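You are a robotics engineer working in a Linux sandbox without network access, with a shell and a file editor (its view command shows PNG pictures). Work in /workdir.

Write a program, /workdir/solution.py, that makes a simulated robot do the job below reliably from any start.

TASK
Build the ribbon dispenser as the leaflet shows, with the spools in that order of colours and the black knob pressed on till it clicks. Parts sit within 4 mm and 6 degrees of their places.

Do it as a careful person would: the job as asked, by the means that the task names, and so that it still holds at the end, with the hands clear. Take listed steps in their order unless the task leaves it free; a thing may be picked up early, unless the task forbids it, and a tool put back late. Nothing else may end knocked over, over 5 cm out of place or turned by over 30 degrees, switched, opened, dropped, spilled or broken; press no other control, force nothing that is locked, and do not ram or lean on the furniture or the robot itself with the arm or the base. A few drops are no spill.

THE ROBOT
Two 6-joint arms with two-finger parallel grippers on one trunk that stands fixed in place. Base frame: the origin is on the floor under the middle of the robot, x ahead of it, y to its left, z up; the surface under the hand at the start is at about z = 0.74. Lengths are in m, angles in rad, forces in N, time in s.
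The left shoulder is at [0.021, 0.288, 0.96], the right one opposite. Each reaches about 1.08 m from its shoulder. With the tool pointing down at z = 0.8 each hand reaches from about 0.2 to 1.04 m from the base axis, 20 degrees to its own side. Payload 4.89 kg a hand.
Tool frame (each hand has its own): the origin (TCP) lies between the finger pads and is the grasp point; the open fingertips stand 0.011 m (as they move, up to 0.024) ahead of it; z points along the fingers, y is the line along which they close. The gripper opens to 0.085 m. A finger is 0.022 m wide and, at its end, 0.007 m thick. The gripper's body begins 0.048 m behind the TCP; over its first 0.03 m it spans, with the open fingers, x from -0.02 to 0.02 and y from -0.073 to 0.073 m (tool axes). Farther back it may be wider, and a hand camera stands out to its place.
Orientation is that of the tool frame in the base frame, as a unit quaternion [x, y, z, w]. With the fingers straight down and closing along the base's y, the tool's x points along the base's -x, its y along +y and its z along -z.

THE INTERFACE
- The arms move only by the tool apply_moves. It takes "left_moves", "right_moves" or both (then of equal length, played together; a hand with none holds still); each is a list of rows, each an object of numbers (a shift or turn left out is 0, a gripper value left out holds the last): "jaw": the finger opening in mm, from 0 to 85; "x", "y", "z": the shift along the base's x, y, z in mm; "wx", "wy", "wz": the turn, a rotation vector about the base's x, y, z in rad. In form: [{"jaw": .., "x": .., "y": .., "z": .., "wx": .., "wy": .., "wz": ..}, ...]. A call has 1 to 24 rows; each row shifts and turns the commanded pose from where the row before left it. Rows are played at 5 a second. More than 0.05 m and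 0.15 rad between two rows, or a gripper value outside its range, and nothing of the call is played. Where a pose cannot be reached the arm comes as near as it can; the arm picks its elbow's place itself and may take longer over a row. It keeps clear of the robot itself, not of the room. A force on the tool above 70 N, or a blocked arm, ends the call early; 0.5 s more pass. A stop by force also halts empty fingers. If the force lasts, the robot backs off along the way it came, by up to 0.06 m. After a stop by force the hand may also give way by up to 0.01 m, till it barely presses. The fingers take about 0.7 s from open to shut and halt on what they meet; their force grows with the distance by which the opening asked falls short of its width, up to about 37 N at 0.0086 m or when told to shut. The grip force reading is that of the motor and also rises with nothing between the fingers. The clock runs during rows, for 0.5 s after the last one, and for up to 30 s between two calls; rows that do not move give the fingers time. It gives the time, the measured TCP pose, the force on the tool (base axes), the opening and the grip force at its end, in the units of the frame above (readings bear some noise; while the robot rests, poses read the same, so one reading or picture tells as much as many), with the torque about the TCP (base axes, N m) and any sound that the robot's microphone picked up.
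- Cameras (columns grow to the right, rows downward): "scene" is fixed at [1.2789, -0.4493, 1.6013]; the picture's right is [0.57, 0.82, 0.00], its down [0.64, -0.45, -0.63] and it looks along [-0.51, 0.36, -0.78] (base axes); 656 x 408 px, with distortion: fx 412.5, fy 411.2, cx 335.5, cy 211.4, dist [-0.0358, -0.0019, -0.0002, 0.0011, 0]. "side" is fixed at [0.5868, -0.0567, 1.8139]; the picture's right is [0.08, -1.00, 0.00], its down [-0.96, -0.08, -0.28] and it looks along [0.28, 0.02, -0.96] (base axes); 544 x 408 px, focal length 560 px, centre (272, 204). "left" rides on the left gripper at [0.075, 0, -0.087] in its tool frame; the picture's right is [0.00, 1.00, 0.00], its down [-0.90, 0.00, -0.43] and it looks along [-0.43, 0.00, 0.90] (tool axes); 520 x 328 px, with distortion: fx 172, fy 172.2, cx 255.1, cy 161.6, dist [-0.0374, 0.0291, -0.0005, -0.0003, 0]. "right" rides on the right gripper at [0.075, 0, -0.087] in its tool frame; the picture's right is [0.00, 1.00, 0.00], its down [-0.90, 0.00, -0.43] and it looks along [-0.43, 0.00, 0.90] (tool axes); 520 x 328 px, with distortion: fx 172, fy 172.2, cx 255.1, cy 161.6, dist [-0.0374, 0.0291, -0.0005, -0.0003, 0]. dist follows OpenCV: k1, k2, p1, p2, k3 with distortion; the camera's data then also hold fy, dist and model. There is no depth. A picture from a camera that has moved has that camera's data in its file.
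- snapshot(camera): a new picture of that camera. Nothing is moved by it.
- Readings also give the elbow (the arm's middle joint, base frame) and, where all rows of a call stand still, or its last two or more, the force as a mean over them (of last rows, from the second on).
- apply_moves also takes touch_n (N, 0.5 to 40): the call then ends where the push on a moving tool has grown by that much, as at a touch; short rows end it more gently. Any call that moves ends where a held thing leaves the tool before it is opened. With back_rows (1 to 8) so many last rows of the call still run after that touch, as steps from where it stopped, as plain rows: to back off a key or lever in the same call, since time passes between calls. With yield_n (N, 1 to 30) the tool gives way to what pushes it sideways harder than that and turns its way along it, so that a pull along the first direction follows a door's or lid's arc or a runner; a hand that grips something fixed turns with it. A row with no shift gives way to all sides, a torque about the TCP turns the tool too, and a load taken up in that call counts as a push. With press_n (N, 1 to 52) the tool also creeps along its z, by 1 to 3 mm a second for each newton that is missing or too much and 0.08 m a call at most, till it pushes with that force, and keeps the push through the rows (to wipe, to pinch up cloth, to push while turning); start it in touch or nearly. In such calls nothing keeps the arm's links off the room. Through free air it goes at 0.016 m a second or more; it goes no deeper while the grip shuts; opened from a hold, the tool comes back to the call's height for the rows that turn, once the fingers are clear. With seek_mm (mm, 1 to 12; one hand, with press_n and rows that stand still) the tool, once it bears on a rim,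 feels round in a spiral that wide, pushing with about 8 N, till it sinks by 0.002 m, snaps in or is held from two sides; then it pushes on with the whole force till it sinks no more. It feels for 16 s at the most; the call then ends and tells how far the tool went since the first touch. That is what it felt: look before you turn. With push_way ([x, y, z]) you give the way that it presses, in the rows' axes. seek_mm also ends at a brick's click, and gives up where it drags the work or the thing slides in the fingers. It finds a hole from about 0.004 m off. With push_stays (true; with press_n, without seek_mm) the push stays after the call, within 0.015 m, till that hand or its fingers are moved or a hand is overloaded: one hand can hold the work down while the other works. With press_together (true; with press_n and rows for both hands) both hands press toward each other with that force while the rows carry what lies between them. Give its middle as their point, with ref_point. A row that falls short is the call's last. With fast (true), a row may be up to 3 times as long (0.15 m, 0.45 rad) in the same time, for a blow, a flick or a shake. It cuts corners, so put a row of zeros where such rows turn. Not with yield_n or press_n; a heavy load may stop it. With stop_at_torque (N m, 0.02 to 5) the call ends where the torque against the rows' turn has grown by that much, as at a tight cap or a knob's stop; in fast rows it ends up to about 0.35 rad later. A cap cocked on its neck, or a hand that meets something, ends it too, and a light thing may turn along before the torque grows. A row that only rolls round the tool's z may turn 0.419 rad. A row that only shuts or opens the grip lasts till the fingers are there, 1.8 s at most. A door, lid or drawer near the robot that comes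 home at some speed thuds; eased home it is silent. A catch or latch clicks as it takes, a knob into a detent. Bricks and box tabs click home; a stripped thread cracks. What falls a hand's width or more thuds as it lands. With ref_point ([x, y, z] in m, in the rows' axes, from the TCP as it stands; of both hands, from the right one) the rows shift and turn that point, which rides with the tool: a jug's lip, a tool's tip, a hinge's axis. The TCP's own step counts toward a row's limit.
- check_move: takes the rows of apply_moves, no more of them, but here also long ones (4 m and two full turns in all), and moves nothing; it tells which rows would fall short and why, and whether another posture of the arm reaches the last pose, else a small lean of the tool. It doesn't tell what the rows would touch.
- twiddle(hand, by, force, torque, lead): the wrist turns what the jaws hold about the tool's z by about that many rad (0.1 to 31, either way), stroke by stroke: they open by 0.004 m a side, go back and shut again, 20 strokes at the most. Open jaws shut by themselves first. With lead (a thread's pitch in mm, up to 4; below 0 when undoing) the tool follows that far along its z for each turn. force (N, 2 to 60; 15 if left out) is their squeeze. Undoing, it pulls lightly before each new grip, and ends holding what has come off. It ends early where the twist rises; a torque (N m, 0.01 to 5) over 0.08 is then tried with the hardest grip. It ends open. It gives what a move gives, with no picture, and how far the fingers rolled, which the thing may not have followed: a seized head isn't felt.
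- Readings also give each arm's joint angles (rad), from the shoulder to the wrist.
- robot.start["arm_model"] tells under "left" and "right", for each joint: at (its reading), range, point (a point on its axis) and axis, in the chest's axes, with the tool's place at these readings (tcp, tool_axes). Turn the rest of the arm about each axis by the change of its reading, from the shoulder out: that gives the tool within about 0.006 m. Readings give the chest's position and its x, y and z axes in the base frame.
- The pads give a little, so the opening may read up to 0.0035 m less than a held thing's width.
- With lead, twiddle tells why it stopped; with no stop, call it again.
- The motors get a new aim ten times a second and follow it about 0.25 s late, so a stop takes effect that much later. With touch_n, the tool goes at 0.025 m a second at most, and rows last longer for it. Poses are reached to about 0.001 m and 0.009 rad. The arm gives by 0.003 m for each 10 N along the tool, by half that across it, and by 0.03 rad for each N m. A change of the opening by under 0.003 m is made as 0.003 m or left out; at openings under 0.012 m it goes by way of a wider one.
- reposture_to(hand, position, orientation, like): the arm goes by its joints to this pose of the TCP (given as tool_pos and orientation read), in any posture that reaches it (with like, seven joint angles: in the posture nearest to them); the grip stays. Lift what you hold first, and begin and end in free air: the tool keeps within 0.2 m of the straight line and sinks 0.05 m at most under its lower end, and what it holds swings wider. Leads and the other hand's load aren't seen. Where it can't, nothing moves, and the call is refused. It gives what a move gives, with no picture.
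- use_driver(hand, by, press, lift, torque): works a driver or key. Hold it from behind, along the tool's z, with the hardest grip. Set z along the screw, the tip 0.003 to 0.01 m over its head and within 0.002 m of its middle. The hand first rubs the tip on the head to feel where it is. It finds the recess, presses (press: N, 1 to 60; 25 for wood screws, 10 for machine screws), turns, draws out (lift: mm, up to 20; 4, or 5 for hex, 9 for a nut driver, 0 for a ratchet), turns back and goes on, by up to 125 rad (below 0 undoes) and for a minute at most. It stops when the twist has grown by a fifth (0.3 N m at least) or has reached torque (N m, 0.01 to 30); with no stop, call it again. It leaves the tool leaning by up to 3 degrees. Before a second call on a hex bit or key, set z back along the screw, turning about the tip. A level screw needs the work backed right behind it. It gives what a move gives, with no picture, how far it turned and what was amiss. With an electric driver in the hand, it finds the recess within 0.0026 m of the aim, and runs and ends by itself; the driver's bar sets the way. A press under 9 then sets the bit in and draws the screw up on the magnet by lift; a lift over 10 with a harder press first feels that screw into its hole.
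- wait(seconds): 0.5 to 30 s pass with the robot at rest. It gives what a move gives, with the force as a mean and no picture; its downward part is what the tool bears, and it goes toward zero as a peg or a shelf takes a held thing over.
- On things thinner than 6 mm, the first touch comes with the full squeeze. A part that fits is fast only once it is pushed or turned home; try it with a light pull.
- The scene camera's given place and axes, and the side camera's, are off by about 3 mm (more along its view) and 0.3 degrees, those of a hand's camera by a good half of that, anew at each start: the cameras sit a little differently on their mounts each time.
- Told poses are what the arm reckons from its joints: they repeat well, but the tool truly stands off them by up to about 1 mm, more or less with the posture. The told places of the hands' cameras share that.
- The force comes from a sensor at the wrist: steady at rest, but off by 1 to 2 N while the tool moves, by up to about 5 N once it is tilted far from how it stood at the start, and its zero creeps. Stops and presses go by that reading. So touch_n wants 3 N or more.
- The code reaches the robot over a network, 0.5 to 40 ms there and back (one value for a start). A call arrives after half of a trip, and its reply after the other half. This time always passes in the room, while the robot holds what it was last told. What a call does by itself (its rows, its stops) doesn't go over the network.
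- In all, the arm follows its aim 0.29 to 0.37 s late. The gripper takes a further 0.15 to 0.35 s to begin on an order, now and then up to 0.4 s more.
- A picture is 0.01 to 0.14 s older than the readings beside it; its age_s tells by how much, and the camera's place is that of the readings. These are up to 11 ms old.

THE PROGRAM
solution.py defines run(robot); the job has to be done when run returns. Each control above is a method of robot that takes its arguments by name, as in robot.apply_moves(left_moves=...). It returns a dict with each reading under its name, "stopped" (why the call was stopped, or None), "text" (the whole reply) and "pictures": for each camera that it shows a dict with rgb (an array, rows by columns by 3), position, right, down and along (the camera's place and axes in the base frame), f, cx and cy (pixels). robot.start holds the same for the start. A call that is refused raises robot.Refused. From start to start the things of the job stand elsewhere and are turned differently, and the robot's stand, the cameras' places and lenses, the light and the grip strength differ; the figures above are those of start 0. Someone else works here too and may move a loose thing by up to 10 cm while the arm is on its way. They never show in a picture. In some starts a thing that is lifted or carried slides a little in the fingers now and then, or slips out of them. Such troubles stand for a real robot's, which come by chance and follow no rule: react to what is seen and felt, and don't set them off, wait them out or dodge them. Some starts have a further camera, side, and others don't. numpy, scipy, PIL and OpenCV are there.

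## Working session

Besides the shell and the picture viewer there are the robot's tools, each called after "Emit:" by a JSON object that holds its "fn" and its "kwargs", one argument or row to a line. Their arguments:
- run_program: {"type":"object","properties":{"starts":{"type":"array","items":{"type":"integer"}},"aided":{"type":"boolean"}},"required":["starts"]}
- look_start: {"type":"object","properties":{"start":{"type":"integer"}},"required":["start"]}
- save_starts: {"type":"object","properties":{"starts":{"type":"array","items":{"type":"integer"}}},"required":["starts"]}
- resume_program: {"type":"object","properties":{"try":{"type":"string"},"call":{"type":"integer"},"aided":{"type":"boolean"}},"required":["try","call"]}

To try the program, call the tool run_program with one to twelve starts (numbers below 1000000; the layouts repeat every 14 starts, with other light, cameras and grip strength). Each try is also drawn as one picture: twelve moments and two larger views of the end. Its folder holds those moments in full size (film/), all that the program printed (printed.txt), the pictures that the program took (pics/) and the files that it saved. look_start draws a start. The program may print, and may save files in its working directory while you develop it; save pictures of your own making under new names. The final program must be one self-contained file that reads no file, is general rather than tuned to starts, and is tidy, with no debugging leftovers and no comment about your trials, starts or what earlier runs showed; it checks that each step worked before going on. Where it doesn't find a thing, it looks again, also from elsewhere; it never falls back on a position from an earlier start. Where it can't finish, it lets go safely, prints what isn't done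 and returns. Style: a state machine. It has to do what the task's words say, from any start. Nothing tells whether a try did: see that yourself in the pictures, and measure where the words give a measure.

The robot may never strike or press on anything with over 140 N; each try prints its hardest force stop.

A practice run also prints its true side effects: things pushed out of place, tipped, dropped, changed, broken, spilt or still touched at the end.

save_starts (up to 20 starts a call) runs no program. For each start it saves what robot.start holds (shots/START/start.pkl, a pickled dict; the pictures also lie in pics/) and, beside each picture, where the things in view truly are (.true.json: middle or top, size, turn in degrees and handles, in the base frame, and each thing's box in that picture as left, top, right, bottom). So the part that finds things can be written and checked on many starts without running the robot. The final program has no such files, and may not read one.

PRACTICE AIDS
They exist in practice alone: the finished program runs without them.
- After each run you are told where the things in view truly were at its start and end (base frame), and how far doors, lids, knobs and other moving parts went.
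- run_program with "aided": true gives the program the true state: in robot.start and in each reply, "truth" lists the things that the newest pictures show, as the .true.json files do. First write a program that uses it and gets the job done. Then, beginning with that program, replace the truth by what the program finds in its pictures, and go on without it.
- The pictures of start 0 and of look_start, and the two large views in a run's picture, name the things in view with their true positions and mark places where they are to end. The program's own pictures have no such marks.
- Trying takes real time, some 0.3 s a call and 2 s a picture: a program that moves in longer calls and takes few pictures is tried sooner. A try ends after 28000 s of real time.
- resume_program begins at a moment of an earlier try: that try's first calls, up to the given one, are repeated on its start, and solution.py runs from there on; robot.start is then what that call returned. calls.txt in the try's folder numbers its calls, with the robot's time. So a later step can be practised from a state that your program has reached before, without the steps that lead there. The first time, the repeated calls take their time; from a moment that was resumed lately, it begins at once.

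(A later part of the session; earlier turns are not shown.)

```bash
cd /workdir/dev; cat p7_plan.py dev_hooks.py e7.py e9.py
```

```text
# ---------------------------------------------------------------- planning

def leaned(azimuth, lean):
    """Tool axes with the camera looking toward the azimuth, and the fingers leaned that way (degrees)."""
    return turn(Z * rad(azimuth)) @ turn(-Y * rad(lean)) @ DOWN


def look_pose(target, distance, azimuth, lean, high=12):
    """The tool's pose that shows the target this far off and so many degrees above the picture's middle."""
    axes, slant = leaned(azimuth, lean), rad(25.5 - high)
    sight = axes @ [-np.sin(slant), 0, np.cos(slant)]
    return pose(target - distance * sight - axes @ [75, 0, -87], axes)


def hover(tool):
    return shifted(backed(tool, 40), 40 * Z)


def distance_to(obstacles, points):
    least = 99
    for shape, T in obstacles:
        near = points[np.linalg.norm(points - T[:3, 3], axis=1) < shape.radius + 35]
        if len(near):
            least = min(least, shape.distance(carry(inv(T), near)))
    return least


def room(tool, width, obstacles):
    """The least distance from the gripper to the obstacles."""
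    return distance_to(obstacles, carry(tool, gripper_cloud(round(width))))


def lowest(tool, width):
    return (gripper_cloud(round(width)) @ tool[2, :3]).min() + tool[2, 3]


class Planner:
    def __init__(self, scene):
        self.scene, self.base = scene, scene.base
        self.left, self.right = scene.hands

    # ------------------------------------------------------------ where to look from, and how to get about

    def look_poses(self, hand, target, wanted):
        """Tool poses that show the target, as near as can be to these azimuths (off the arm's) and leans."""
        outward, obstacles, poses = np.degrees(bearing(hand.outward(target))), self.scene.others(), []
        for azimuth, lean in wanted:
            for share, more, distance in ((1, 0, 190), (1, 12, 200), (.7, 18, 220), (.5, 24, 260), (.4, 28, 310)):
                tool = look_pose(target, distance, outward + share * azimuth, min(lean + more, 48))
                if hand.reaches(tool) and room(tool, 85, obstacles) > 18:
                    poses.append(tool)
                    break
        return poses

    def watch_pose(self, hand, point, azimuth, busy):
        """A pose from which to see this point of the base's frame, clear of the other hand in the busy poses."""
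        azimuth = np.degrees(bearing(self.base.pose[:3, 1])) - hand.side * azimuth
        obstacles = [(gripper_shape(round(hand.other.width) + 10), T) for T in busy]
        for distance, lean, swing in ((240, 30, 0), (245, 38, 0), (260, 44, 0), (260, 44, -15), (260, 44, 15), (300, 48, 0)):
            tool = look_pose(carry(self.base.pose, point), distance, azimuth + swing, lean, 3)
            if hand.reaches(tool) and room(tool, 85, obstacles) > 28 and room(tool, 85, self.scene.others()) > 15:
                return tool
        raise Trouble("the %s hand has no place to watch from" % hand.name)

    def way_out(self, hand, T, height):
        """Poses that lead from this one up to the height, and away from the leaflet."""
        way, leaflet = [T], self.scene.leaflet.pose
        if T[2, 3] < TABLE + height - 5:
            ups = [shifted(T, (TABLE + height - T[2, 3]) * Z - inward * hand.outward(T[:3, 3])) for inward in (0, 15, 30, 50)]
            way.append(next((up for up in ups if hand.reaches(up)), ups[-1]))
        if leaflet is not None:
            _, depth, up = carry(inv(leaflet), way[-1][:3, 3])
            too_near = depth + 145 - up * np.tan(rad(30))
            if too_near > 5:
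                way.append(shifted(way[-1], -too_near * leaflet[:3, 1]))
        return way[1:]

    # ------------------------------------------------------------ the base

    def base_is_set(self):
        x, y, _ = self.base.pose[:3, 3]
        return 740 < x < 815 and -118 < y < 58 and angle_between(self.base.pose[:3, 0], -Y) < rad(8)

    def base_path(self):
        """Slide, turn and slide again, well clear of all else, till the base lies squarely before both hands."""
        start = self.base.pose
        swing = wrap(-np.pi / 2 - bearing(start[:3, 0]))
        rim = PLATE * [(a, b, 0) for a, b in product(np.linspace(-1, 1, 11), repeat=2) if 1 in (abs(a), abs(b))]

        def at(place, share):
            return pose((*place, start[2, 3]), turn(Z * swing * share) @ start[:3, :3])

        def crowding(poses, wanted=22):
            return sum(max(0, wanted - self.scene.clearance(carry(T, rim))) ** 2 for T in poses)

        def slide(a, b, share):
            return crowding(at(place, share) for place in np.linspace(a, b, 6)) + 0.2 * np.linalg.norm(np.subtract(a, b))

        goals = {goal: 0.3 * crowding([at(goal, 1)], 50) + 3 * (goal[0] - 765) + 0.01 * (goal[1] + 30) ** 2
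                 for goal in product((765, 790), range(-100, 41, 10))}
        pivots = {pivot: slide(start[:2, 3], pivot, 0) + crowding(at(pivot, share) for share in np.linspace(0, 1, 12))
                  for pivot in product(range(765, 900, 25), range(-130, 60, 20))}
        pivot, goal = min(product(pivots, goals), key=lambda p: pivots[p[0]] + goals[p[1]] + slide(*p, 1))
        note("base path", pivot, goal, "%.0f %.0f %.0f" % (pivots[pivot], goals[goal], slide(pivot, goal, 1)))
        return [at(pivot, share) for share in np.linspace(0, 1, 4)] + [at(goal, 1)]

    def base_routes(self, path):
        def is_open(hand, grasp):
            tools = [T @ grasp.tools[0] for T in [self.base.pose] + path]
            return hand.reaches(*tools) and np.abs(np.diff([hand.solve(T)[0][5] for T in tools])).max() < 2
        return [("slide", 0, is_open)]

    # ------------------------------------------------------------ seats

    def seats(self, part, grip):
        """Tool poses that put the part, held like this, in its place."""
        seat = self.base.pose @ part.seat
        if not part.round:
            return [seat @ inv(grip)]
        up = Z - 0.33 * (part.kind == "bar") * self.base.pose[:3, 1]
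        return [pose(seat[:3, 3], frame_zy(seat[:3, 2], up)) @ inv(pose(grip[:3, 3], frame_zy(flip * grip[:3, 2], -Z)))
                for flip in ((1, -1) if part.kind in ("spool", "bar") else (1,))]

    def way_in(self, part):
        """The shift from the part's seat to where it starts toward it."""
        along = self.base.pose[:3, 0]
        return {"cheek": 30 * Z, "spool": 60 * Z, "bar": 36 * Z, "spindle": 180 * along, "knob": -26 * along}[part.kind]

    def seat_for(self, hand, part, grip, width, margin, like=None):
        """The tool's pose at the seat, if the hand can fit the part with this grip, and turned like a given pose."""
        short = LAST_PUSH * (part.kind == "spindle") * self.base.pose[:3, 0]
        if {"spindle": self.right, "knob": self.left}.get(part.kind, hand) is hand:
            for tool in sorted(self.seats(part, grip), key=lambda T: T[1, 0] * -hand.side):
                if (lean_of(tool) < (70 if part.kind == "knob" else 38) + 8 * (margin < 0)
                        and (like is None or gap(tool, like)[1] < 0.4)
                        and lowest(tool, width) > TABLE + 11 + margin
                        and room(shifted(tool, short), width + 5, self.scene.assembly()) > margin
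                        and hand.reaches(tool, shifted(tool, self.way_in(part)), shifted(tool, 90 * Z))):
                    return tool
        return None

    def seat(self, hand, like=None):
        for margin in (1, 0, -1):
            tool = self.seat_for(hand, hand.held, hand.grip, hand.width, margin, like)
            if tool is not None:
                return tool
        raise Trouble("the %s sits badly in the hand" % hand.held.name)

    def fitting_grasps(self, hand, part):
        return [grasp for grasp in part.grasps
                if self.seat_for(hand, part, inv(grasp.tools[0]), grasp.width, 1.2) is not None]

    # ------------------------------------------------------------ changing the grasp

    def handover(self, giver, tool, width, grasps):
        """For a part held with this tool pose: the other hand's grasp and tool pose, and where the two meet."""
        holding = [(gripper_shape(round(width)), tool)]
        for grasp in sorted(grasps, key=lambda grasp: grasp.cost):
            for taking in grasp.tools:
                crosswise = abs(taking[:3, 2] @ tool[:3, 2]) < 0.25 and abs(taking[:3, 1] @ tool[:3, 1]) < 0.13
                if (crosswise and all(room(backed(taking, by), opening, holding) > 3 for by, opening in
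                                      ((0, grasp.width), (0, grasp.opening), (25, grasp.opening)))
                        and all(room(backed(tool, by), width + 12, [(gripper_shape(round(grasp.width)), taking)]) > 3
                                for by in (0, 20))):
                    meeting = self.meeting(giver, tool, taking)
                    if meeting is not None:
                        return grasp, taking, meeting
        return None

    def meeting(self, giver, giving, taking):
        """The part's pose beside the base in which both hands reach it, each leaning toward the other."""
        middle = carry(self.base.pose, (-150 * giver.side, 10, 0)) * [1, 1, 0] + (TABLE + 95) * Z
        local = frame_zy(giving[:3, 2] + taking[:3, 2], giving[:3, 2] - taking[:3, 2])
        for azimuth, lean in product((0, 20, -20), (10, 0, -10)):
            toward = heading(rad(azimuth - 90 * giver.side))
            T = pose(middle, turn(np.cross(toward, Z) * rad(lean)) @ frame_zy(-Z, toward) @ local.T)
            if all(hand.reaches(T @ tool, backed(T @ tool, 60)) and lowest(T @ tool, 60) > TABLE + 60
                   for hand, tool in ((giver, giving), (giver.other, taking))):
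                return T
        return None

    def spare_spots(self, part):
        """Free spots of the table that both hands reach, well apart, those behind the base first."""
        grid = sorted(product(range(-200, 201, 25), range(-138, 170, 25)), key=lambda s: np.hypot(s[0], s[1] - 112))
        obstacles, spots = self.scene.others(part), []
        for spot in carry(self.base.pose, [(*at, -PLATE[2]) for at in grid]):
            if (len(spots) < 8 and self.scene.clearance(spot[None]) > 32 and distance_to(obstacles, spot[None] + 5 * Z) > 48
                    and all(np.linalg.norm(spot - other) > 45 for other in spots) and spot[0] < 900 + 40 * (not spots)):
                spots.append(spot)
        return spots

    def rest_poses(self, hand, part, tool, width, manner):
        """Poses on the bare table in which the hand can leave the part: on a "face", on its "side" or "anyhow".
        A cheek gets onto its side by being let go aslant."""
        up, obstacles = -tool[:3, 2], self.scene.others(part)
        tops = {"face": {"cheek": (Z, X, -X), "spool": (Z, -Z), "knob": (Z,)}.get(part.kind, ()),
                "side": [up * [1, 1, 0]] if part.round else [up + 0.8 * X, up - 0.8 * X], "anyhow": [up]}[manner]
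        for top in tops:
            if np.linalg.norm(top) < 0.1 or angle_between(top, up) > rad(52):
                continue
            for spot, azimuth in product(self.spare_spots(part), rad([0, 30, -30, 60, -60, 90, -90, 180])):
                ahead = heading(bearing(hand.outward(spot)) + azimuth)
                T = pose(spot, frame_zy(Z, np.cross(Z, ahead)) @ frame_zy(top, tool[:3, 1]).T)
                T = shifted(T, (TABLE - part.shape.lowest(T)) * Z)
                marks = carry(T, part.shape.marks)
                if ((manner == "anyhow" or lowest(T @ tool, width) > TABLE + 1)
                        and min(self.scene.clearance(marks), distance_to(obstacles, marks)) > 16
                        and room(T @ tool, width + 14, obstacles) > 6 and hand.reaches(T @ tool, hover(T @ tool))):
                    yield T

    def rest_for(self, hand):
        """Where to lay the held part: if that can be, so that it can go to its seat from there."""
        part = hand.held
        direct = [route for route in self.routes(part) if route[0] != "lay down"]
        for manner in ("face", "side", "anyhow"):
            rests = list(islice(self.rest_poses(hand, part, inv(hand.grip), hand.width, manner), 20))
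            if rests:
                return next((T for T in rests if self.choose(part, part.squared(T), direct)), rests[0])
        return None

    # ------------------------------------------------------------ choosing a grasp

    def routes(self, part):
        """The ways from a grasp to the part's seat, each with its cost and a test of whether it is open."""
        fitting = {hand: self.fitting_grasps(hand, part) for hand in (self.left, self.right)}
        routes = [("fit", 0, lambda hand, grasp: grasp in fitting[hand])]
        if part.kind in ("cheek", "spool"):
            routes.append(("hand over", 40, lambda hand, grasp: self.handover(
                hand, grasp.tools[0], grasp.width, fitting[hand.other])))
        for cost, manner in ((70, "face"), (95, "side"), (160, "anyhow")):
            routes.append(("lay down", cost + 25 * part.times_laid, lambda hand, grasp, manner=manner: any(
                True for _ in self.rest_poses(hand, part, grasp.tools[0], grasp.width, manner))))
        return [(name, cost, lru_cache(None)(test)) for name, cost, test in routes]

    def choose(self, part, lying, routes):
        """The cheapest route, hand, grasp and tool pose (in the part's frame), if any, to take the part lying so."""
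        options = []
        for hand, grasp in product((self.right, self.left), part.grasps):
            outward, far = hand.outward(lying[:3, 3]), np.linalg.norm((lying[:3, 3] - hand.pivots[0])[:2])
            for tool in grasp.tools:
                T = lying @ tool
                if lean_of(T) < 52 and far < 1100:
                    cost = grasp.cost + 0.7 * lean_of(T) + 3 * (1 + T[:3, 0] @ outward) + far / 40
                    cost += 45 * sum(gap(T, miss)[0] < 15 and T[:3, 2] @ miss[:3, 2] > 0.92 for miss in part.misses)
                    options += [(cost + extra, route, is_open, hand, grasp, tool) for route, extra, is_open in routes]
        obstacles, best = self.scene.others(part), None
        ground = np.clip(part.shape.lowest(lying) - TABLE, 0, BOARD)
        for cost, route, is_open, hand, grasp, tool in sorted(options, key=lambda option: option[0]):
            if best and cost > best[0]:
                break
            T = lying @ tool
            floor = min(lowest(T, grasp.width), lowest(T, grasp.opening)) - TABLE
            cost += 10 * (floor < 7)
            if floor < ground + 0.8 or (best and cost > best[0]) or not is_open(hand, grasp):
                continue
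            if hand.reaches(shifted(T, 6 * hand.outward(T[:3, 3])), hover(T)):
                for extra, opened in ((0, grasp), (24, grasp.narrowed())):
                    clear = min(room(at, opened.opening, obstacles) for at in (T, backed(T, 15), backed(T, 32), hover(T)))
                    total = cost + extra + 8 * max(0, 5 - clear) + 100 * (clear < 0.8)
                    if clear > -2 and (not best or total < best[0]):
                        best = total, route, hand, opened, tool
                    if clear > 2:
                        break
        return best and best[1:]

# ---- development hooks
import pickle,time,traceback
np.set_printoptions(precision=1,suppress=True,linewidth=200)
LOG=[]; NOTES=[]; RIG=[]
def extra(reading): return [l for l in reading['text'].split('\n') if not l.startswith(('t:','stops so far','left_','right_','chest','left joints','right joints'))]
def note(*a):
    out=['%.0f/%.0f'%(RIG[0].reading['t'],time.process_time())] if RIG else []
    fit=None
    for x in a:
        if isinstance(x,Fit): fit=x; out.append('s%.2f w%.2f%s n%d at %s'%(x.share,x.weakest,' t%.1f'%x.tint if hasattr(x,'tint') else '',x.count,x.pose[:3,3]))
        elif isinstance(x,View):
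            out.append('v%d'%getattr(x,'index',-1))
            if fit is not None and hasattr(x,'index'): LOG[x.index].setdefault('fits',[]).append((a[0],fit.pose,x.camera))
        elif isinstance(x,np.ndarray) and x.shape==(4,4) and fit is not None: out.append('d %s %s'%(fit.pose[:3,3]-x[:3,3],np.degrees(turn_of(fit.pose@inv(x)))))
        else: out.append(str(x))
    if a[0]=='==': checkpoint(JOB[0],a[1]); out.append('#%d'%CALLS[0])
    NOTES.append(' '.join(out))
    if a[0]=='TROUBLE': print(NOTES[-1][:110])
_view=Rig.view; _init=Rig.__init__
class Tap:
    def __init__(s,robot): s.r=robot; s.start=robot.start; s.Refused=robot.Refused; s.last=None
    def __getattr__(s,k):
        f=getattr(s.r,k)
        def g(**a):
            CALLS[0]+=1; s.last=f(**a)
            if k!='snapshot':
                e=extra(s.last)
                if e and not all('as much as was asked' in l for l in e): note('   !',[l[:200] for l in e])
            return s.last
        return g
def view_(s,hand):
    v=_view(s,hand); v.index=len(LOG); o=s.robot.last
    LOG.append(dict(tag='',cam=hand.name,pic={k:x for k,x in o['pictures'][hand.name].items() if k!='rgb'},read={k:x for k,x in s.reading.items() if k not in('pictures','truth','arm_model')},truth=o.get('truth'),mount=v.mount.copy()))
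    with open('rgb.bin','ab') as f: f.write(v.rgb.tobytes())
    return v
def init_(s,robot): _init(s,Tap(robot)); RIG[:]=[s]
Rig.view=view_; Rig.__init__=init_
def dump():
    pickle.dump(LOG,open('log.pkl','wb')); pickle.dump(CK,open('ckpt.pkl','wb')); open('notes.txt','w').write('\n'.join(NOTES)+'\n')
def from_truth(job,truth):
    ch=[]
    for t in truth:
        c=np.array(t['centre'])*1e3; n=t['name']; R=turn(Z*rad(t.get('yaw',0)))
        if n=='dispenser base': job.base.pose=pose((c[0],c[1],760),R)
        if 'spool' in n and 'board' not in n: [p for p in job.spools if p.name.split()[0]==n.split()[0]][0].pose=pose(c)
        if 'cheek' in n: ch.append(pose(c-19*Z,R))
        if n=='spindle': job.spindle.pose=pose(c,frame_zy(-R[:,1],Z))
        if 'guide' in n: job.bar.pose=pose(c,frame_zy(R[:,1],Z))
        if 'knob' in n: job.knob.pose=pose(c)
    for p,T in zip(job.cheeks,ch): p.pose=T
CK=[]; CALLS=[0]
def checkpoint(job,state):
    s=job.scene; ix=lambda p: None if p is None else s.things.index(p)
    CK.append(pickle.loads(pickle.dumps(dict(call=CALLS[0],state=state,part=ix(job.part),hand=job.hand and job.hand.name,calibrated=job.calibrated,clicked=s.clicked,free=None if s.free is None else s.free.astype(np.float16),
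        things=[{k:getattr(t,k) for k in('pose','last_pose','colour','fitted','misses','times_laid')} for t in s.things],
        hands=[dict(mount=h.mount,aim=h.aim,grip=h.grip,wall=h.wall,held=ix(h.held)) for h in job.hands]))))
def restore(job,c):
    s=job.scene
    job.part=s.things[c['part']]; job.calibrated=c['calibrated']; s.clicked=c['clicked']; s.free=None if c['free'] is None else c['free'].astype(np.float32)
    job.hand={'left':job.left,'right':job.right}.get(c['hand'])
    for t,d in zip(s.things,c['things']): t.__dict__.update(d)
    for h,d in zip(job.hands,c['hands']):
        h.__dict__.update(d); h.held=None if d['held'] is None else s.things[d['held']]
    CALLS[0]=c['call']
    job.start=lambda: State[c['state']]
def resume(job,run,call):
    restore(job,[c for c in pickle.load(open('/workdir/runs/%s/ckpt.pkl'%run,'rb')) if c['call']==call][-1])
_jinit=Job.__init__; JOB=[]
def jinit(s,robot): _jinit(s,robot); JOB[:]=[s]
Job.__init__=jinit
class Enough(BaseException): pass
_note=note
def note(*a):
    _note(*a)
    if sum('TROUBLE' in n for n in NOTES)>LIMIT or time.process_time()>600: raise Enough()
LIMIT=4
def run(robot):
    try: Job(robot).run()
    except Enough: print('dev limit')
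    except Exception: print(traceback.format_exc()[-700:])
    finally: dump()
exec(open('/workdir/dev/e7.py').read().replace('>600','>1100'))
LIMIT=11
_travel=Worker.travel; _play=Hand.play; DROPS={}; RNG=[]
def travel_(s,hand,goal,**k):
    p=hand.held
    if not RNG:
        RNG.append(np.random.default_rng(int(s.rig.robot.start['pictures']['scene']['rgb'].sum())))
        r=RNG[0]; sc=s.scene
        pool=[sc.cheeks[r.integers(2)],sc.spools[r.integers(1,3)],sc.spools[r.integers(3,5)],sc.spindle,sc.knob,sc.bar]
        for i in r.choice(6,3,replace=False): DROPS[pool[i]]=r.integers(2) if pool[i].kind in('spool','knob') else 0
    if p in DROPS:
        DROPS[p]-=1
        if DROPS[p]<0: hand.drop=True; del DROPS[p]
    _travel(s,hand,goal,**k)
def play_(s,rows,**o):
    if getattr(s,'drop',False) and s.held and len(rows)>3:
        s.drop=False; k=int(RNG[0].integers(3,min(len(rows),16))); rows=[dict(r) for r in rows[:k+3]]
        rows[k-1]['jaw']=min(85.,s.width+22); held,s.held=s.held,None
        _play(s,rows); _play(s,[{'jaw':85.}]); s.held=held; s.slipped=True
        note('DROP',held.name,k,(s.tool@s.grip)[:3,3]); print(NOTES[-1][:70])
        return 'the %s has slipped out'%held.name
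    return _play(s,rows,**o)
Worker.travel=travel_; Hand.play=play_
```

```bash
cd /workdir/dev; cat p8_job.py
```

```text
# ---------------------------------------------------------------- motions

class Rig:
    """The robot with its newest reading."""

    def __init__(self, robot):
        self.robot, self.reading, self.sounds = robot, robot.start, ""
        self.hands = left, right = Hand(self, "left"), Hand(self, "right")
        left.other, right.other = right, left

    def call(self, control, **arguments):
        try:
            self.reading = getattr(self.robot, control)(**arguments)
        except self.robot.Refused as refusal:
            raise Trouble("refused: %s" % refusal) from refusal
        self.sounds += "".join(line for line in self.reading["text"].splitlines() if line.startswith("heard"))

    def view(self, hand):
        picture = self.robot.snapshot(camera=hand.name)["pictures"][hand.name]
        return View(picture, hand.mount, [(gripper_shape(round(h.width), h is not hand), h.tool) for h in self.hands])

    def heard_click(self):
        return any(sound in self.sounds for sound in ("snap", "click"))


class Worker:
    """The movements that the job is made of. Each raises Trouble where it does not come off."""

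    def __init__(self, robot):
        self.rig = Rig(robot)
        self.left, self.right = self.hands = self.rig.hands
        self.scene = Scene(self.hands)
        self.plan, self.base = Planner(self.scene), self.scene.base

    # ------------------------------------------------------------ getting about and looking

    def travel(self, hand, goal, jaw=None, height=135):
        """Up, across above everything on the table, and down."""
        way = []
        if np.greater(gap(hand.aim, goal), (25, 0.3)).any():
            way = self.plan.way_out(hand, hand.aim, height) + self.plan.way_out(hand, goal, height)[::-1]
        hand.go(*way, goal, step=30 if hand.held else 45, jaw=jaw)

    def park(self, hand):
        goal = pose((410, 390 * hand.side, TABLE + 260), DOWN)
        if gap(hand.aim, goal)[0] > 5:
            self.travel(hand, goal)

    def look_from(self, hand, tools):
        self.park(hand.other)
        views = []
        for tool in tools:
            self.travel(hand, tool, jaw=85, height=105)
            views.append(self.rig.view(hand))
        return views

    def look_around(self, target, wanted):
        """Views of the target from several sides, by the hand that is better placed for it."""
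        nearer = self.left if target[1] > self.base.pose[1, 3] + 20 else self.right
        hand, tools = max(((hand, self.plan.look_poses(hand, target, wanted)) for hand in (nearer, nearer.other)),
                          key=lambda option: len(option[1]))
        return self.look_from(hand, tools)

    def both_views(self, hand):
        return self.scene.align(self.rig.view(hand), self.rig.view(hand.other))

    # ------------------------------------------------------------ taking hold and letting go

    def stays(self, part, views, reaches):
        """Measures the part on the way to it, and tells whether it lies as planned for."""
        slack = (6, 6, 3, .003, .003, .1) if part is self.base else (4, 4, 0.3, .03, .03, .1)
        shape, others = self.scene.model(part)
        fit = Fit(shape, part.pose, views, slack, reaches, others)
        note(part.name, fit, views[-1], part.pose)
        if fit.last_share < 0.4:
            raise Trouble("the %s is not where it was" % part.name)
        moved, part.pose = gap(fit.pose, part.pose), fit.pose
        return np.less(moved, (6, 0.12)).all()

    def pick(self, part, routes):
        """Looks from above and from close by, and closes a hand on the part."""
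        for _ in range(3):
            part.pose = part.squared(part.pose)
            choice = self.plan.choose(part, part.pose, routes)
            if not choice:
                raise Trouble("no way to take the " + part.name)
            route, hand, grasp, tool = choice
            note("choose", route, hand.name)
            self.park(hand.other)
            self.travel(hand, hover(part.pose @ tool), jaw=85)
            views = [self.rig.view(hand)]
            if self.stays(part, views, (5, 3, 2, 1.5)):
                hand.go(backed(part.pose @ tool, 32), jaw=grasp.opening)
                if self.stays(part, views + [self.rig.view(hand)], (3, 2, 1.5)):
                    self.close_on(hand, part, grasp, tool, 7)
                    return route, hand, grasp, tool
        raise Trouble("the pictures of the %s disagree" % part.name)

    def close_on(self, hand, part, grasp, tool, short=0):
        """Advances along the fingers and shuts them; they may stop that much short, on what the part lies on."""
        goal = part.pose @ tool
        part.misses.append(goal)
        hand.go(backed(goal, 30))
        hand.settle(backed(goal, 30), within=1.0)
        if hand.go(shifted(hand.aim, 30 * goal[:3, 2]), step=5, touch=6):
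            if gap(hand.tool, goal)[0] > short:
                raise Trouble("the fingers met something on their way round the " + part.name)
            hand.go(backed(hand.aim, 0.5 + tip_ahead(grasp.width) - tip_ahead(grasp.opening)))
        off = inv(goal) @ hand.tool
        hand.jaw(0)
        note("closed %s %.1f" % (part.name, hand.width), hand.force, off[:3, 3], "lean %.0f" % lean_of(goal))
        if not grasp.width - 4 < hand.width < grasp.width + 2:
            hand.jaw(max(grasp.opening, min(hand.width + 8, 85)))
            raise Trouble("the fingers did not close on the " + part.name)
        part.misses.pop()
        hand.held, hand.grip = part, inv(tool @ pose(off[:3, 3] * [1, 0, 1], turn(turn_of(off) * Y)))

    def withdraw(self, hand):
        """Lifts the held part clear, or draws it back along the spindle's line."""
        part = hand.held
        part.pose = hand.tool @ hand.grip
        if self.scene.threaded(part):
            along, shift = self.base.pose[:3, 0], self.scene.off_seat(part)[0]
            hand.go(shifted(hand.aim, self.plan.way_in(part) - shift[0] * along), step=5)
        else:
            hand.go(shifted(hand.aim, 18 * Z), step=8)

    def release(self, hand, wider=12):
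        hand.held.pose = hand.held.last_pose = hand.tool @ hand.grip
        hand.held = None
        hand.jaw(min(hand.width + wider, 85))
        hand.go(backed(hand.aim, 45), step=20)

    def pass_on(self, giver, grasp, tool, meeting):
        part, taker = giver.held, giver.other
        self.travel(giver, meeting @ inv(giver.grip))
        self.travel(taker, backed(meeting @ tool, 60), jaw=grasp.opening)
        self.scene.track_held(giver, [self.rig.view(taker), self.rig.view(giver)])
        part.pose = giver.tool @ giver.grip
        self.close_on(taker, part, grasp, tool)
        self.release(giver)

    def put_down(self, hand):
        part, rest = hand.held, self.plan.rest_for(hand)
        if rest is not None:
            self.travel(hand, shifted(rest @ inv(hand.grip), 25 * Z))
        hand.go(shifted(hand.aim, (TABLE - 8 - part.shape.lowest(hand.aim @ hand.grip)) * Z), step=3, touch=4)
        hand.go(shifted(hand.aim, (-1.2 if hand.force[2] < 8 else 0) * Z))
        self.release(hand)

    def let_go(self):
        """Frees both hands: loose parts are laid down, all else is just released."""
        for hand in sorted(self.hands, key=lambda hand: hand.held is not None and not hand.held.fitted):
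            if hand.slipped:
                part, hand.held, hand.slipped = hand.held, None, False
                part.pose, part.last_pose, part.fitted = None, hand.tool @ hand.grip, False
            if hand.held is None:
                if hand.tool[2, 3] < TABLE + 120:
                    hand.go(backed(hand.aim, 40), step=15)
            elif hand.held is self.base or hand.held.fitted:
                self.release(hand)
            else:
                self.withdraw(hand)
                self.put_down(hand)
            self.park(hand)

    # ------------------------------------------------------------ fitting

    def line_up(self, hand, point, azimuth, bias=np.zeros(3)):
        """Brings the held part before its seat, and the other hand to where it sees this point of the base."""
        seat, way = self.plan.seat(hand), self.plan.way_in(hand.held)
        self.travel(hand, shifted(seat, way + bias), height=150)
        busy = [shifted(seat, share * way) for share in (0, 0.5, 1)] + [backed(seat, 45)]
        self.travel(hand.other, self.plan.watch_pose(hand.other, point, azimuth, busy), jaw=85)

    def aim_at(self, hand, offset, lead, axes, within=0.3):
        """Measures base and held part, and sets the part off its seat by the offset, its leading point most exactly."""
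        self.scene.track_held(hand, self.both_views(hand))
        seat = self.plan.seat(hand, like=hand.aim)
        hand.go(shifted(seat, offset))
        hand.settle(shifted(seat, offset), carry(hand.grip, lead), axes, within)
        return seat

    def push_home(self, hand, seat, way, forces):
        """Advances to the seat, feeling for the opening if it meets a rim, and tells whether it got there."""
        def short():
            return (seat[:3, 3] - hand.tool[:3, 3]) @ way
        for force in forces:
            before = short()
            hand.go(shifted(hand.aim, (before + 2 + 0.35 * force) * way), step=3 if before < 40 else 5, touch=force)
            note("push", force, "%.1f" % short(), hand.tool[:3, 3] - seat[:3, 3], hand.force)
            if short() > 3 and before - short() < 1.5:
                hand.play([{}] * 3, press_n=force, push_way=list(way), seek_mm=3)
                note("seek", "%.1f" % short(), hand.tool[:3, 3] - seat[:3, 3], hand.force)
            if short() < 3:
                return True
        return False

    def lower_in(self, hand):
        """Lowers a cheek, a spool or the bar into its seat; the outer spools first keep off the cheeks."""
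        part, way, middle = hand.held, self.plan.way_in(hand.held), np.zeros(3)
        over_rim = {"cheek": 18, "spool": 15, "bar": 20}[part.kind] * Z
        bias = -1.8 * (part.kind == "spool") * np.trunc(part.seat[0, 3] / (1.9 * PITCH)) * self.base.pose[:3, 0]
        self.line_up(hand, part.seat[:3, 3] + 20 * Z, 70 if part.kind == "cheek" else 45, bias)
        self.aim_at(hand, way + bias, middle, (1, 1, 1), 0.7)
        if hand.go(shifted(hand.aim, over_rim - way), step=5, touch=6):
            return False
        seat = self.aim_at(hand, over_rim, middle, (1, 1, 0.25))
        note("over", (hand.tool @ hand.grip - seat @ hand.grip)[:3, 3], turn_of(hand.tool @ inv(seat)) * 1e3)
        if not self.push_home(hand, seat, -Z, (8, 10, 12)):
            return False
        self.release(hand, 10)
        return True

    def back_up(self, hand, point, width):
        """Sets the sides of the upright fingers against the dispenser's end, their tips at this point of the base."""
        away = -hand.side * self.base.pose[:3, 0]
        stop = pinch(carry(self.base.pose, point) + 23 * away, -Z, self.base.pose[:3, 1], width)
        self.travel(hand, backed(stop, 45), jaw=width)
        if hand.go(stop, step=5, touch=6):
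            raise Trouble("the %s hand met something beside the dispenser" % hand.name)
        hand.go(shifted(hand.aim, -12 * away), step=2)

    def back_off(self, hand):
        aside = shifted(hand.aim, -8 * hand.side * self.base.pose[:3, 0])
        hand.go(aside, shifted(aside, 50 * Z), step=15)

    def thread_spindle(self, hand):
        """Slides the spindle in from the right, lets it settle in the bores and pushes it home by its end.
        The left hand's fingers back the base."""
        self.line_up(hand, AXLE + 125 * X, 10)
        for _ in range(2):
            seat = self.aim_at(hand, 172 * self.base.pose[:3, 0] + 0.4 * Z, -90 * Z, (1, 0, 1))
        spindle, along = hand.held, self.base.pose[:3, 0]
        self.back_up(hand.other, (-PLATE[0] - 1.2, AXLE[1], 9 - PLATE[2]), 50)
        threaded = self.push_home(hand, shifted(seat, LAST_PUSH * along), -along, (6, 8, 8))
        if threaded:
            self.release(hand)
            out = self.scene.off_seat(spindle)[0][0]
            self.back_up(hand, AXLE + (90 + out, 0, -7), 0)
            home = shifted(hand.aim, -out * along)
            self.push_home(hand, home, -along, (6, 8, 8))
            spindle.pose = self.base.pose @ shifted(spindle.seat, max((hand.tool - home)[:3, 3] @ along, 0) * X)
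            self.back_off(hand)
        self.back_off(hand.other)
        if threaded and self.scene.off_seat(spindle)[0][0] > 3:
            raise Trouble("the spindle sticks part way in")
        return threaded

    def press_knob(self, hand):
        """Presses the knob on from the left till it clicks, while the right hand's fingers back the spindle's head."""
        self.park(hand.other)
        self.line_up(hand, AXLE - 70 * X, 30)
        for _ in range(2):
            seat = self.aim_at(hand, -18 * self.base.pose[:3, 0], -10 * Z, (1, 0, 1))
        along = self.base.pose[:3, 0]
        self.back_up(hand.other, AXLE + (90, 0, -7), 0)
        self.rig.sounds = ""
        hand.go(shifted(hand.aim, 20 * along), step=2, touch=8)
        on_tip = (seat - hand.tool)[:3, 3] @ along < 8
        for _ in range(18):
            note("press", hand.tool[:3, 3] - seat[:3, 3], hand.force, hand.other.force, self.rig.sounds)
            if not on_tip or self.rig.heard_click() or -hand.force @ along > 42:
                break
            hand.go(shifted(hand.aim, 1.5 * along))
        hand.go(shifted(hand.aim, min((seat - hand.aim)[:3, 3] @ along, 0) * along), step=2)
        self.scene.clicked = hand.held.fitted = self.rig.heard_click()
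        self.back_off(hand.other)
        if self.scene.clicked:
            self.release(hand)
        return self.scene.clicked


# ---------------------------------------------------------------- the state machine

State = Enum("State", "START NEXT SURVEY SET_BASE CALIBRATE READ_LEAFLET INSPECT TAKE HAND_OVER LAY_DOWN FIT CHECK "
                      "AUDIT RECOVER FINISH DONE")

# Where the hands look over the table from: x, distance from the wall, z and lean.
SURVEY_POSES = {"left": ((740, 960, 960, 2), (880, 880, 940, 10), (750, 710, 960, 5)),
                "right": ((740, 200, 960, 2), (900, 200, 940, 12), (860, 470, 930, 25), (740, 440, 960, 2))}


class Job(Worker):
    """Each state is a method that returns the next state. Trouble leads to RECOVER, and from there to a new SURVEY."""

    def __init__(self, robot):
        super().__init__(robot)
        self.part = self.base     # what is being worked on
        self.hand = None          # the hand that holds it, and
        self.taken = None         # the grasp and tool pose with which it was taken
        self.calibrated = False
        self.visits = Counter()
        self.trouble = None

    def run(self):
        state = State.START
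        while state is not State.DONE:
            self.visits[self.part, state] += 1
            if self.visits[self.part, state] > (40 if state is State.NEXT else 9):
                state = State.FINISH
            note("==", state.name, self.part.name)
            try:
                state = getattr(self, state.name.lower())()
            except Trouble as trouble:
                note("TROUBLE", trouble)
                self.trouble, state = trouble, State.RECOVER

    def start(self):
        self.right.wall = table_end(self.rig.view(self.right))
        note("wall", self.right.wall)
        return State.SURVEY

    def next(self):
        scene = self.scene
        if self.base.pose is None:
            return State.SURVEY
        if not self.plan.base_is_set() and not any(spool.fitted for spool in scene.spools):
            return State.SET_BASE
        if not self.calibrated:
            return State.CALIBRATE
        if scene.spools[0].colour is None:
            return State.READ_LEAFLET
        if not scene.to_do():
            return State.FINISH
        self.part = scene.to_do()[0]
        return State.SURVEY if self.part.pose is None and self.part.last_pose is None else State.INSPECT

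    def survey(self):
        """Looks over the whole table, each time from other places, and finds what is lost."""
        scene, views, again = self.scene, [], self.visits[self.part, State.SURVEY] - 1
        shift, swing = (((0, 0, 0), 0), ((0, 70, -20), -35), ((-20, 20, -20), 35), ((-50, 110, 0), 0))[again % 4]
        for hand in self.hands:
            tools = [pose(np.add((x, self.right.wall + y, z), shift), leaned(swing, lean))
                     for x, y, z, lean in SURVEY_POSES[hand.name]]
            own = self.look_from(hand, [T for T in tools if hand.reaches(T) and room(T, 85, scene.others()) > 18])
            views += own
        if not self.calibrated:
            scene.find([self.base, scene.leaflet], own)
        wanted = [thing for thing in (self.base, scene.leaflet) if thing.pose is None or (self.calibrated and thing is self.base)]
        scene.find(wanted + scene.to_do() * (scene.spools[0].colour is not None), views)
        for thing in (self.base, scene.leaflet):
            if thing.pose is None:
                raise Trouble("the %s is not to be seen" % thing.name)
        scene.chart(views)
        return State.AUDIT if scene.fitted() and self.part.pose is not None else State.NEXT

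    def set_base(self):
        path = self.plan.base_path()
        hand = self.pick(self.base, self.plan.base_routes(path))[1]
        tools = [T @ inv(hand.grip) for T in path]
        hand.go(*[shifted(T, (hand.aim[2, 3] - T[2, 3]) * Z) for T in tools], step=12)
        self.release(hand)
        return State.NEXT

    def calibrate(self):
        """Finds how each hand's camera sits on its mount, from five views of the base."""
        for hand in self.hands:
            wanted = zip(hand.side * np.array([77, 32, -18, -58, -98]), (0, 28, 0, 25, 0))
            views = self.look_from(hand, self.plan.look_poses(hand, self.base.pose[:3, 3], wanted))
            if len(views) < 4:
                raise Trouble("the %s hand cannot look round the base" % hand.name)
            fit = Fit(self.base.shape, self.base.pose, views, (6, 6, 3, .002, .002, .05), (6, 4, 3, 2, 1.5, 1.5),
                      self.scene.others(self.base), free_mount=True)
            note("calibrate", fit, views[0], self.base.pose, hand.mount[:3, 3], turn_of(hand.mount) * 1e3)
            if fit.weakest < 0.55:
                hand.mount[:] = np.eye(4)
                raise Trouble("the base is not where it was left")
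            self.base.pose = fit.pose
        self.calibrated = True
        return State.NEXT

    def read_leaflet(self):
        leaflet = self.scene.leaflet
        views = self.look_around(carry(leaflet.pose, on_leaflet(152, 75)), ((-15, 35), (15, 35)))
        if not self.scene.confirm([leaflet], views) or leaflet.pose is None:
            raise Trouble("the leaflet is not where it was")
        self.scene.read_order(views)
        return State.NEXT

    def inspect(self):
        """Looks closely at the part, or at where it was last, and at what lies about there."""
        scene, part = self.scene, self.part
        lost, swing = part.pose is None, (0, 25, -25)[(self.visits[part, State.INSPECT] - 1) // 2 % 3]
        target = part.last_pose[:3, 3] * [1, 1, 0] + (TABLE + 20) * Z if lost else carry(part.pose, part.shape.marks.mean(0))
        views = self.look_around(target, ((swing - 55, 12), (swing, 30), (swing + 55, 12)))
        neighbours = [other for other in scene.to_do() if other is not part and other.pose is not None
                      and np.linalg.norm(other.pose[:3, 3] - target) < 110]
        scene.confirm(neighbours, views)
        scene.examine(part, views, target)
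        scene.find([other for other in neighbours if other.pose is None], views)
        if part.pose is not None:
            return State.TAKE if scene.to_do()[:1] == [part] else State.NEXT
        if part.last_pose is not None and np.linalg.norm((part.last_pose[:3, 3] - target)[:2]) > 60:
            return State.INSPECT
        raise Trouble("the %s is not where it was" % part.name)

    def take(self):
        route, self.hand, *self.taken = self.pick(self.part, self.plan.routes(self.part))
        self.withdraw(self.hand)
        return {"fit": State.FIT, "hand over": State.HAND_OVER, "lay down": State.LAY_DOWN}[route]

    def hand_over(self):
        (grasp, tool), giver = self.taken, self.hand
        handover = self.plan.handover(giver, tool, grasp.width, self.plan.fitting_grasps(giver.other, self.part))
        if handover is None:
            raise Trouble("no way to pass the %s on" % self.part.name)
        self.pass_on(giver, *handover)
        self.hand = giver.other
        return State.FIT

    def lay_down(self):
        self.part.times_laid += 1
        self.put_down(self.hand)
        return State.INSPECT

    def fit(self):
        method = {"spindle": self.thread_spindle, "knob": self.press_knob}.get(self.part.kind, self.lower_in)
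        if method(self.hand):
            self.part.fitted = True
            return State.CHECK
        if self.visits[self.part, State.FIT] % 2 == 0:
            raise Trouble("the %s does not go into its place" % self.part.name)
        self.withdraw(self.hand)
        return State.FIT

    def check(self):
        """Sees, with the part let go, that it and all before it sit in their seats."""
        fitted = self.scene.fitted()
        seen = self.scene.confirm(fitted, self.both_views(self.hand))
        settled = fitted == self.scene.fitted() and (self.part in seen or self.scene.captive(self.part))
        return State.NEXT if settled else State.AUDIT

    def audit(self):
        """Looks all round the dispenser, and checks the base and what is fitted to it."""
        views = self.look_around(self.base.pose[:3, 3] + 20 * Z, ((-75, 10), (0, 30), (75, 10)))
        self.scene.confirm([self.base], views)
        if self.base.pose is None:
            raise Trouble("the base is not where it was")
        self.scene.confirm([part for part in self.scene.parts if part.fitted or part.pose is None], views)
        return State.NEXT

    def recover(self):
        self.let_go()
        return State.SURVEY

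    def finish(self):
        for _ in range(3):
            try:
                self.let_go()
                break
            except Trouble as trouble:
                self.trouble = trouble
        to_do = ", ".join(part.name for part in self.scene.to_do())
        print("Not fitted: %s (%s)." % (to_do, self.trouble) if to_do else "The ribbon dispenser is built.")
        return State.DONE


def run(robot):
    Job(robot).run()
```

```bash
cd /workdir/runs; ls | sed 's/_start.*//' | uniq -c | tr '\n' ' '; echo; for d in 012* 013* 014* 015*; do grep -H -B3 "TROUBLE.*slipped" $d/notes.txt | grep -v settle | cut -c1-210 | sed 's/notes.txt//' | grep -v "^--" | grep -E "TROUBLE|DROP|left the tool"; done | head -90
```

```text
      1 002       1 003       1 004       8 005       1 006       6 007       4 008       6 009       2 010       1 011      10 012      10 013      12 014      12 015 
013_start20/-239/66    ! ['heard: thud', 'stopped in row 13 (left hand): the held thing left the tool; the commanded pose is now the measured one']
013_start20/-242/66 TROUBLE left hand: stopped in row 13 (left hand): the held thing left the tool; the commanded pose is now the measured one
013_start20/:244/66 TROUBLE left hand: the spool 1 has slipped out
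013_start22/-720/126    ! ['heard: thud', 'stopped in row 7 (left hand): the held thing left the tool; the commanded pose is now the measured one']
013_start22/:722/126 TROUBLE left hand: the knob has slipped out
013_start25/-446/90    ! ['stopped in row 13 (left hand): the held thing left the tool; the commanded pose is now the measured one']
013_start25/-450/90 TROUBLE left hand: stopped in row 13 (left hand): the held thing left the tool; the commanded pose is now the measured one
013_start25/:451/90 TROUBLE left hand: the spool 4 has slipped out
014_start100/-144/66 DROP left cheek 12 [799.6  23.1 789.6]
014_start100/:144/66 TROUBLE right hand: the left cheek has slipped out
014_start101/-468/101 DROP spool 4 11 [743.4  75.2 863.9]
014_start101/:468/101 TROUBLE left hand: the spool 4 has slipped out
014_start101/-681/139 DROP spindle 10 [ 777.7 -279.1  786.2]
014_start101/:681/139 TROUBLE right hand: the spindle has slipped out
014_start101/-962/181 DROP guide bar 13 [ 720.8 -230.9  871.9]
014_start101/:962/181 TROUBLE right hand: the guide bar has slipped out
014_start102/-238/88 DROP right cheek 7 [766.8 -99.7 816.7]
014_start102/:238/88 TROUBLE right hand: the right cheek has slipped out
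014_start103/-247/79 DROP right cheek 8 [765.1 -67.8 816.9]
014_start103/:247/79 TROUBLE right hand: the right cheek has slipped out
014_start104/-194/77 DROP left cheek 12 [764.6  50.  844.8]
014_start104/:194/77 TROUBLE right hand: the left cheek has slipped out
014_start104/-604/188 DROP spool 3 6 [782.5 -22.9 845. ]
014_start104/:604/188 TROUBLE right hand: the spool 3 has slipped out
014_start104/-882/232 DROP spindle 5 [ 789.1 -201.3  844.4]
014_start104/:882/232 TROUBLE right hand: the spindle has slipped out
014_start105/-397/81 DROP spool 3 5 [852.9 313.5 863.6]
014_start105/:397/81 TROUBLE left hand: the spool 3 has slipped out
014_start105/-674/122 DROP spindle 7 [ 781.8 -180.6  815.2]
014_start105/:674/122 TROUBLE right hand: the spindle has slipped out
014_start105/-913/160 DROP knob 9 [821.   59.9 875.3]
014_start105/:913/160 TROUBLE left hand: the knob has slipped out
014_start106/-413/84 DROP spool 3 5 [785.1   2.5 861.8]
014_start106/:413/84 TROUBLE right hand: the spool 3 has slipped out
014_start106/-682/113 DROP spindle 5 [ 785.3 -177.3  843.6]
014_start106/:682/113 TROUBLE right hand: the spindle has slipped out
014_start106/-878/142 DROP knob 13 [807.6  70.6 879.2]
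014_start106/:878/142 TROUBLE left hand: the knob has slipped out
014_start107/-164/71 DROP left cheek 10 [765.4   1.5 844.3]
014_start107/:164/71 TROUBLE right hand: the left cheek has slipped out
014_start108/-456/114 DROP spool 4 9 [771.7  77.  863.1]
014_start108/:456/114 TROUBLE left hand: the spool 4 has slipped out
014_start108/-677/153 DROP spindle 7 [ 783.7 -260.2  815.3]
014_start108/:677/153 TROUBLE right hand: the spindle has slipped out
014_start108/-829/180    ! ['heard: thud', 'stopped in row 16 (right hand): the held thing left the tool; the commanded pose is now the measured one']
014_start108/:834/180 TROUBLE right hand: the knob has slipped out
014_start108/-1018/211 DROP guide bar 6 [ 751.7 -221.5  871.4]
014_start108/:1018/211 TROUBLE right hand: the guide bar has slipped out
014_start109/-165/70 DROP left cheek 3 [ 869.2 -156.8  845.4]
014_start109/:165/70 TROUBLE right hand: the left cheek has slipped out
014_start109/-659/148    ! ['stopped in row 14 (left hand): the held thing left the tool; the commanded pose is now the measured one']
014_start109/-663/148 TROUBLE right hand: stopped in row 14 (left hand): the held thing left the tool; the commanded pose is now the measured one
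014_start109/:668/148 TROUBLE left hand: the spool 5 has slipped out
014_start109/-732/158 DROP spool 5 6 [781.5 -32.1 876.6]
014_start109/:732/158 TROUBLE left hand: the spool 5 has slipped out
014_start110/-331/92 DROP spool 2 15 [772.5 150.7 850.4]
014_start110/:331/92 TROUBLE left hand: the spool 2 has slipped out
014_start110/-626/140 DROP spool 5 3 [837.5 238.1 861.9]
014_start110/:626/140 TROUBLE left hand: the spool 5 has slipped out
014_start110/-772/169 DROP spindle 6 [ 781.8 -178.1  815. ]
014_start110/:772/169 TROUBLE right hand: the spindle has slipped out
014_start111/-158/66 DROP left cheek 3 [ 817.8 -182.6  843.1]
014_start111/:158/66 TROUBLE right hand: the left cheek has slipped out
014_start111/-585/125 DROP spool 5 7 [784.2  95.3 865.8]
014_start111/:585/125 TROUBLE left hand: the spool 5 has slipped out
014_start111/-959/182 DROP knob 13 [880.3 -92.6 853.8]
014_start111/:959/182 TROUBLE right hand: the knob has slipped out
014_start111/-1024/195    ! ['heard: thud', 'stopped in row 24 (left hand): the held thing left the tool; the commanded pose is now the measured one']
014_start111/:1030/195 TROUBLE left hand: the knob has slipped out
015_start112/-483/73 DROP spool 2 3 [781.8  -6.3 878.4]
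015_start112/:483/73 TROUBLE right hand: the spool 2 has slipped out
015_start112/-658/97    ! ['heard: thud', 'stopped in row 20 (left hand): the held thing left the tool; the commanded pose is now the measured one']
015_start112/:662/97 TROUBLE left hand: the spool 4 has slipped out
015_start112/-801/114 DROP spool 5 6 [780.7  31.8 878.9]
015_start112/:801/114 TROUBLE right hand: the spool 5 has slipped out
015_start113/-197/43 DROP right cheek 3 [ 813.4 -156.8  844.9]
015_start113/:197/43 TROUBLE right hand: the right cheek has slipped out
015_start113/-490/86 DROP spool 3 4 [841.5 367.7 861.3]
015_start113/:490/86 TROUBLE left hand: the spool 3 has slipped out
015_start113/-767/125 DROP spindle 7 [ 777.9 -169.4  786.6]
015_start113/:767/125 TROUBLE right hand: the spindle has slipped out
015_start114/-176/55 DROP right cheek 4 [ 829.3 -193.4  844.5]
015_start114/:176/55 TROUBLE right hand: the right cheek has slipped out
015_start114/-448/96 DROP spool 3 6 [819.1 -46.5 846. ]
015_start114/:448/96 TROUBLE right hand: the spool 3 has slipped out
015_start115/-601/121 DROP spindle 8 [ 780.7 -277.5  786.5]
015_start115/:601/121 TROUBLE right hand: the spindle has slipped out
015_start115/-769/156 DROP knob 5 [ 876.6 -441.9  857. ]
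015_start115/:769/156 TROUBLE right hand: the knob has slipped out
015_start115/-972/205 DROP guide bar 4 [ 708.1 -351.2  870.3]
```

View /workdir/start0/pics/000_scene.png

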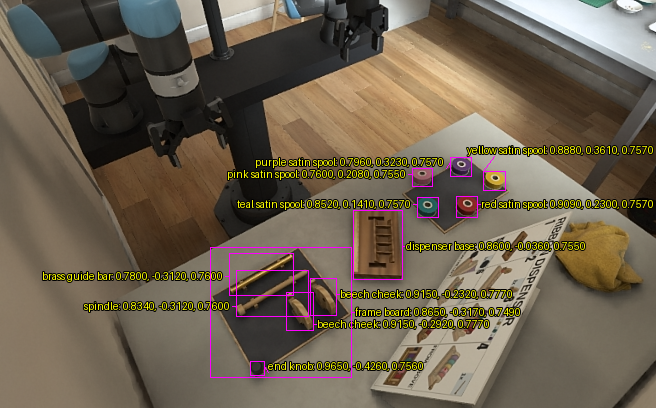

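Emit:
{"fn": "run_program", "kwargs": {
  "starts": [28],
  "aided": true
}}

```text
start 28: the program ran to its end; ended at 1226 s after 736 calls; force stops 0; side effects: none; picture: runs/016_start28/film.png
truly, at the start (base frame, m): dispenser base middle [0.86, -0.036, 0.755], turned -37.0 degrees; purple satin spool middle [0.796, 0.323, 0.757], turned -57.0 degrees; teal satin spool middle [0.852, 0.141, 0.757], turned -79.0 degrees; yellow satin spool middle [0.888, 0.361, 0.757], turned 167.0 degrees; pink satin spool middle [0.76, 0.208, 0.755], turned 63.0 degrees; red satin spool middle [0.909, 0.23, 0.757], turned -5.0 degrees; beech cheek middle [0.915, -0.232, 0.777], turned -90.0 degrees; beech cheek middle [0.915, -0.292, 0.777], turned -90.0 degrees; spindle middle [0.834, -0.312, 0.76], turned 0.0 degrees; brass guide bar middle [0.78, -0.312, 0.76], turned 180.0 degrees; end knob middle [0.965, -0.426, 0.756], turned 131.0 degrees; frame board middle [0.865, -0.317, 0.749], turned -90.0 degrees
truly, at the end (base frame, m): dispenser base middle [0.766, -0.069, 0.755], turned -89.0 degrees; purple satin spool middle [0.783, -0.017, 0.785], turned -179.0 degrees; teal satin spool middle [0.783, -0.043, 0.786], turned 1.0 degrees; yellow satin spool middle [0.784, -0.069, 0.786], turned 1.0 degrees; pink satin spool middle [0.784, -0.095, 0.786], turned 1.0 degrees; red satin spool middle [0.784, -0.121, 0.786], turned -179.0 degrees; beech cheek middle [0.768, -0.139, 0.777], turned -89.0 degrees; beech cheek middle [0.766, 0.001, 0.777], turned -89.0 degrees; spindle middle [0.783, -0.07, 0.785], turned 1.0 degrees; brass guide bar middle [0.737, -0.07, 0.778], turned 1.0 degrees; end knob middle [0.782, 0.018, 0.785], turned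 -179.0 degrees
168/65 DROP left cheek 8 [816.1 -94.3 845.2]
168/65 TROUBLE right hand: the left cheek has slipped out
528/120 DROP spool 4 3 [763.9 191.3 861.3]
528/120 TROUBLE left hand: the spool 4 has slipped out
693/148 TROUBLE the spool 5 sits badly in the hand
932/188 DROP knob 13 [926.8 -89.6 828.2]
932/188 TROUBLE right hand: the knob has slipped out
The ribbon dispenser is built.
```

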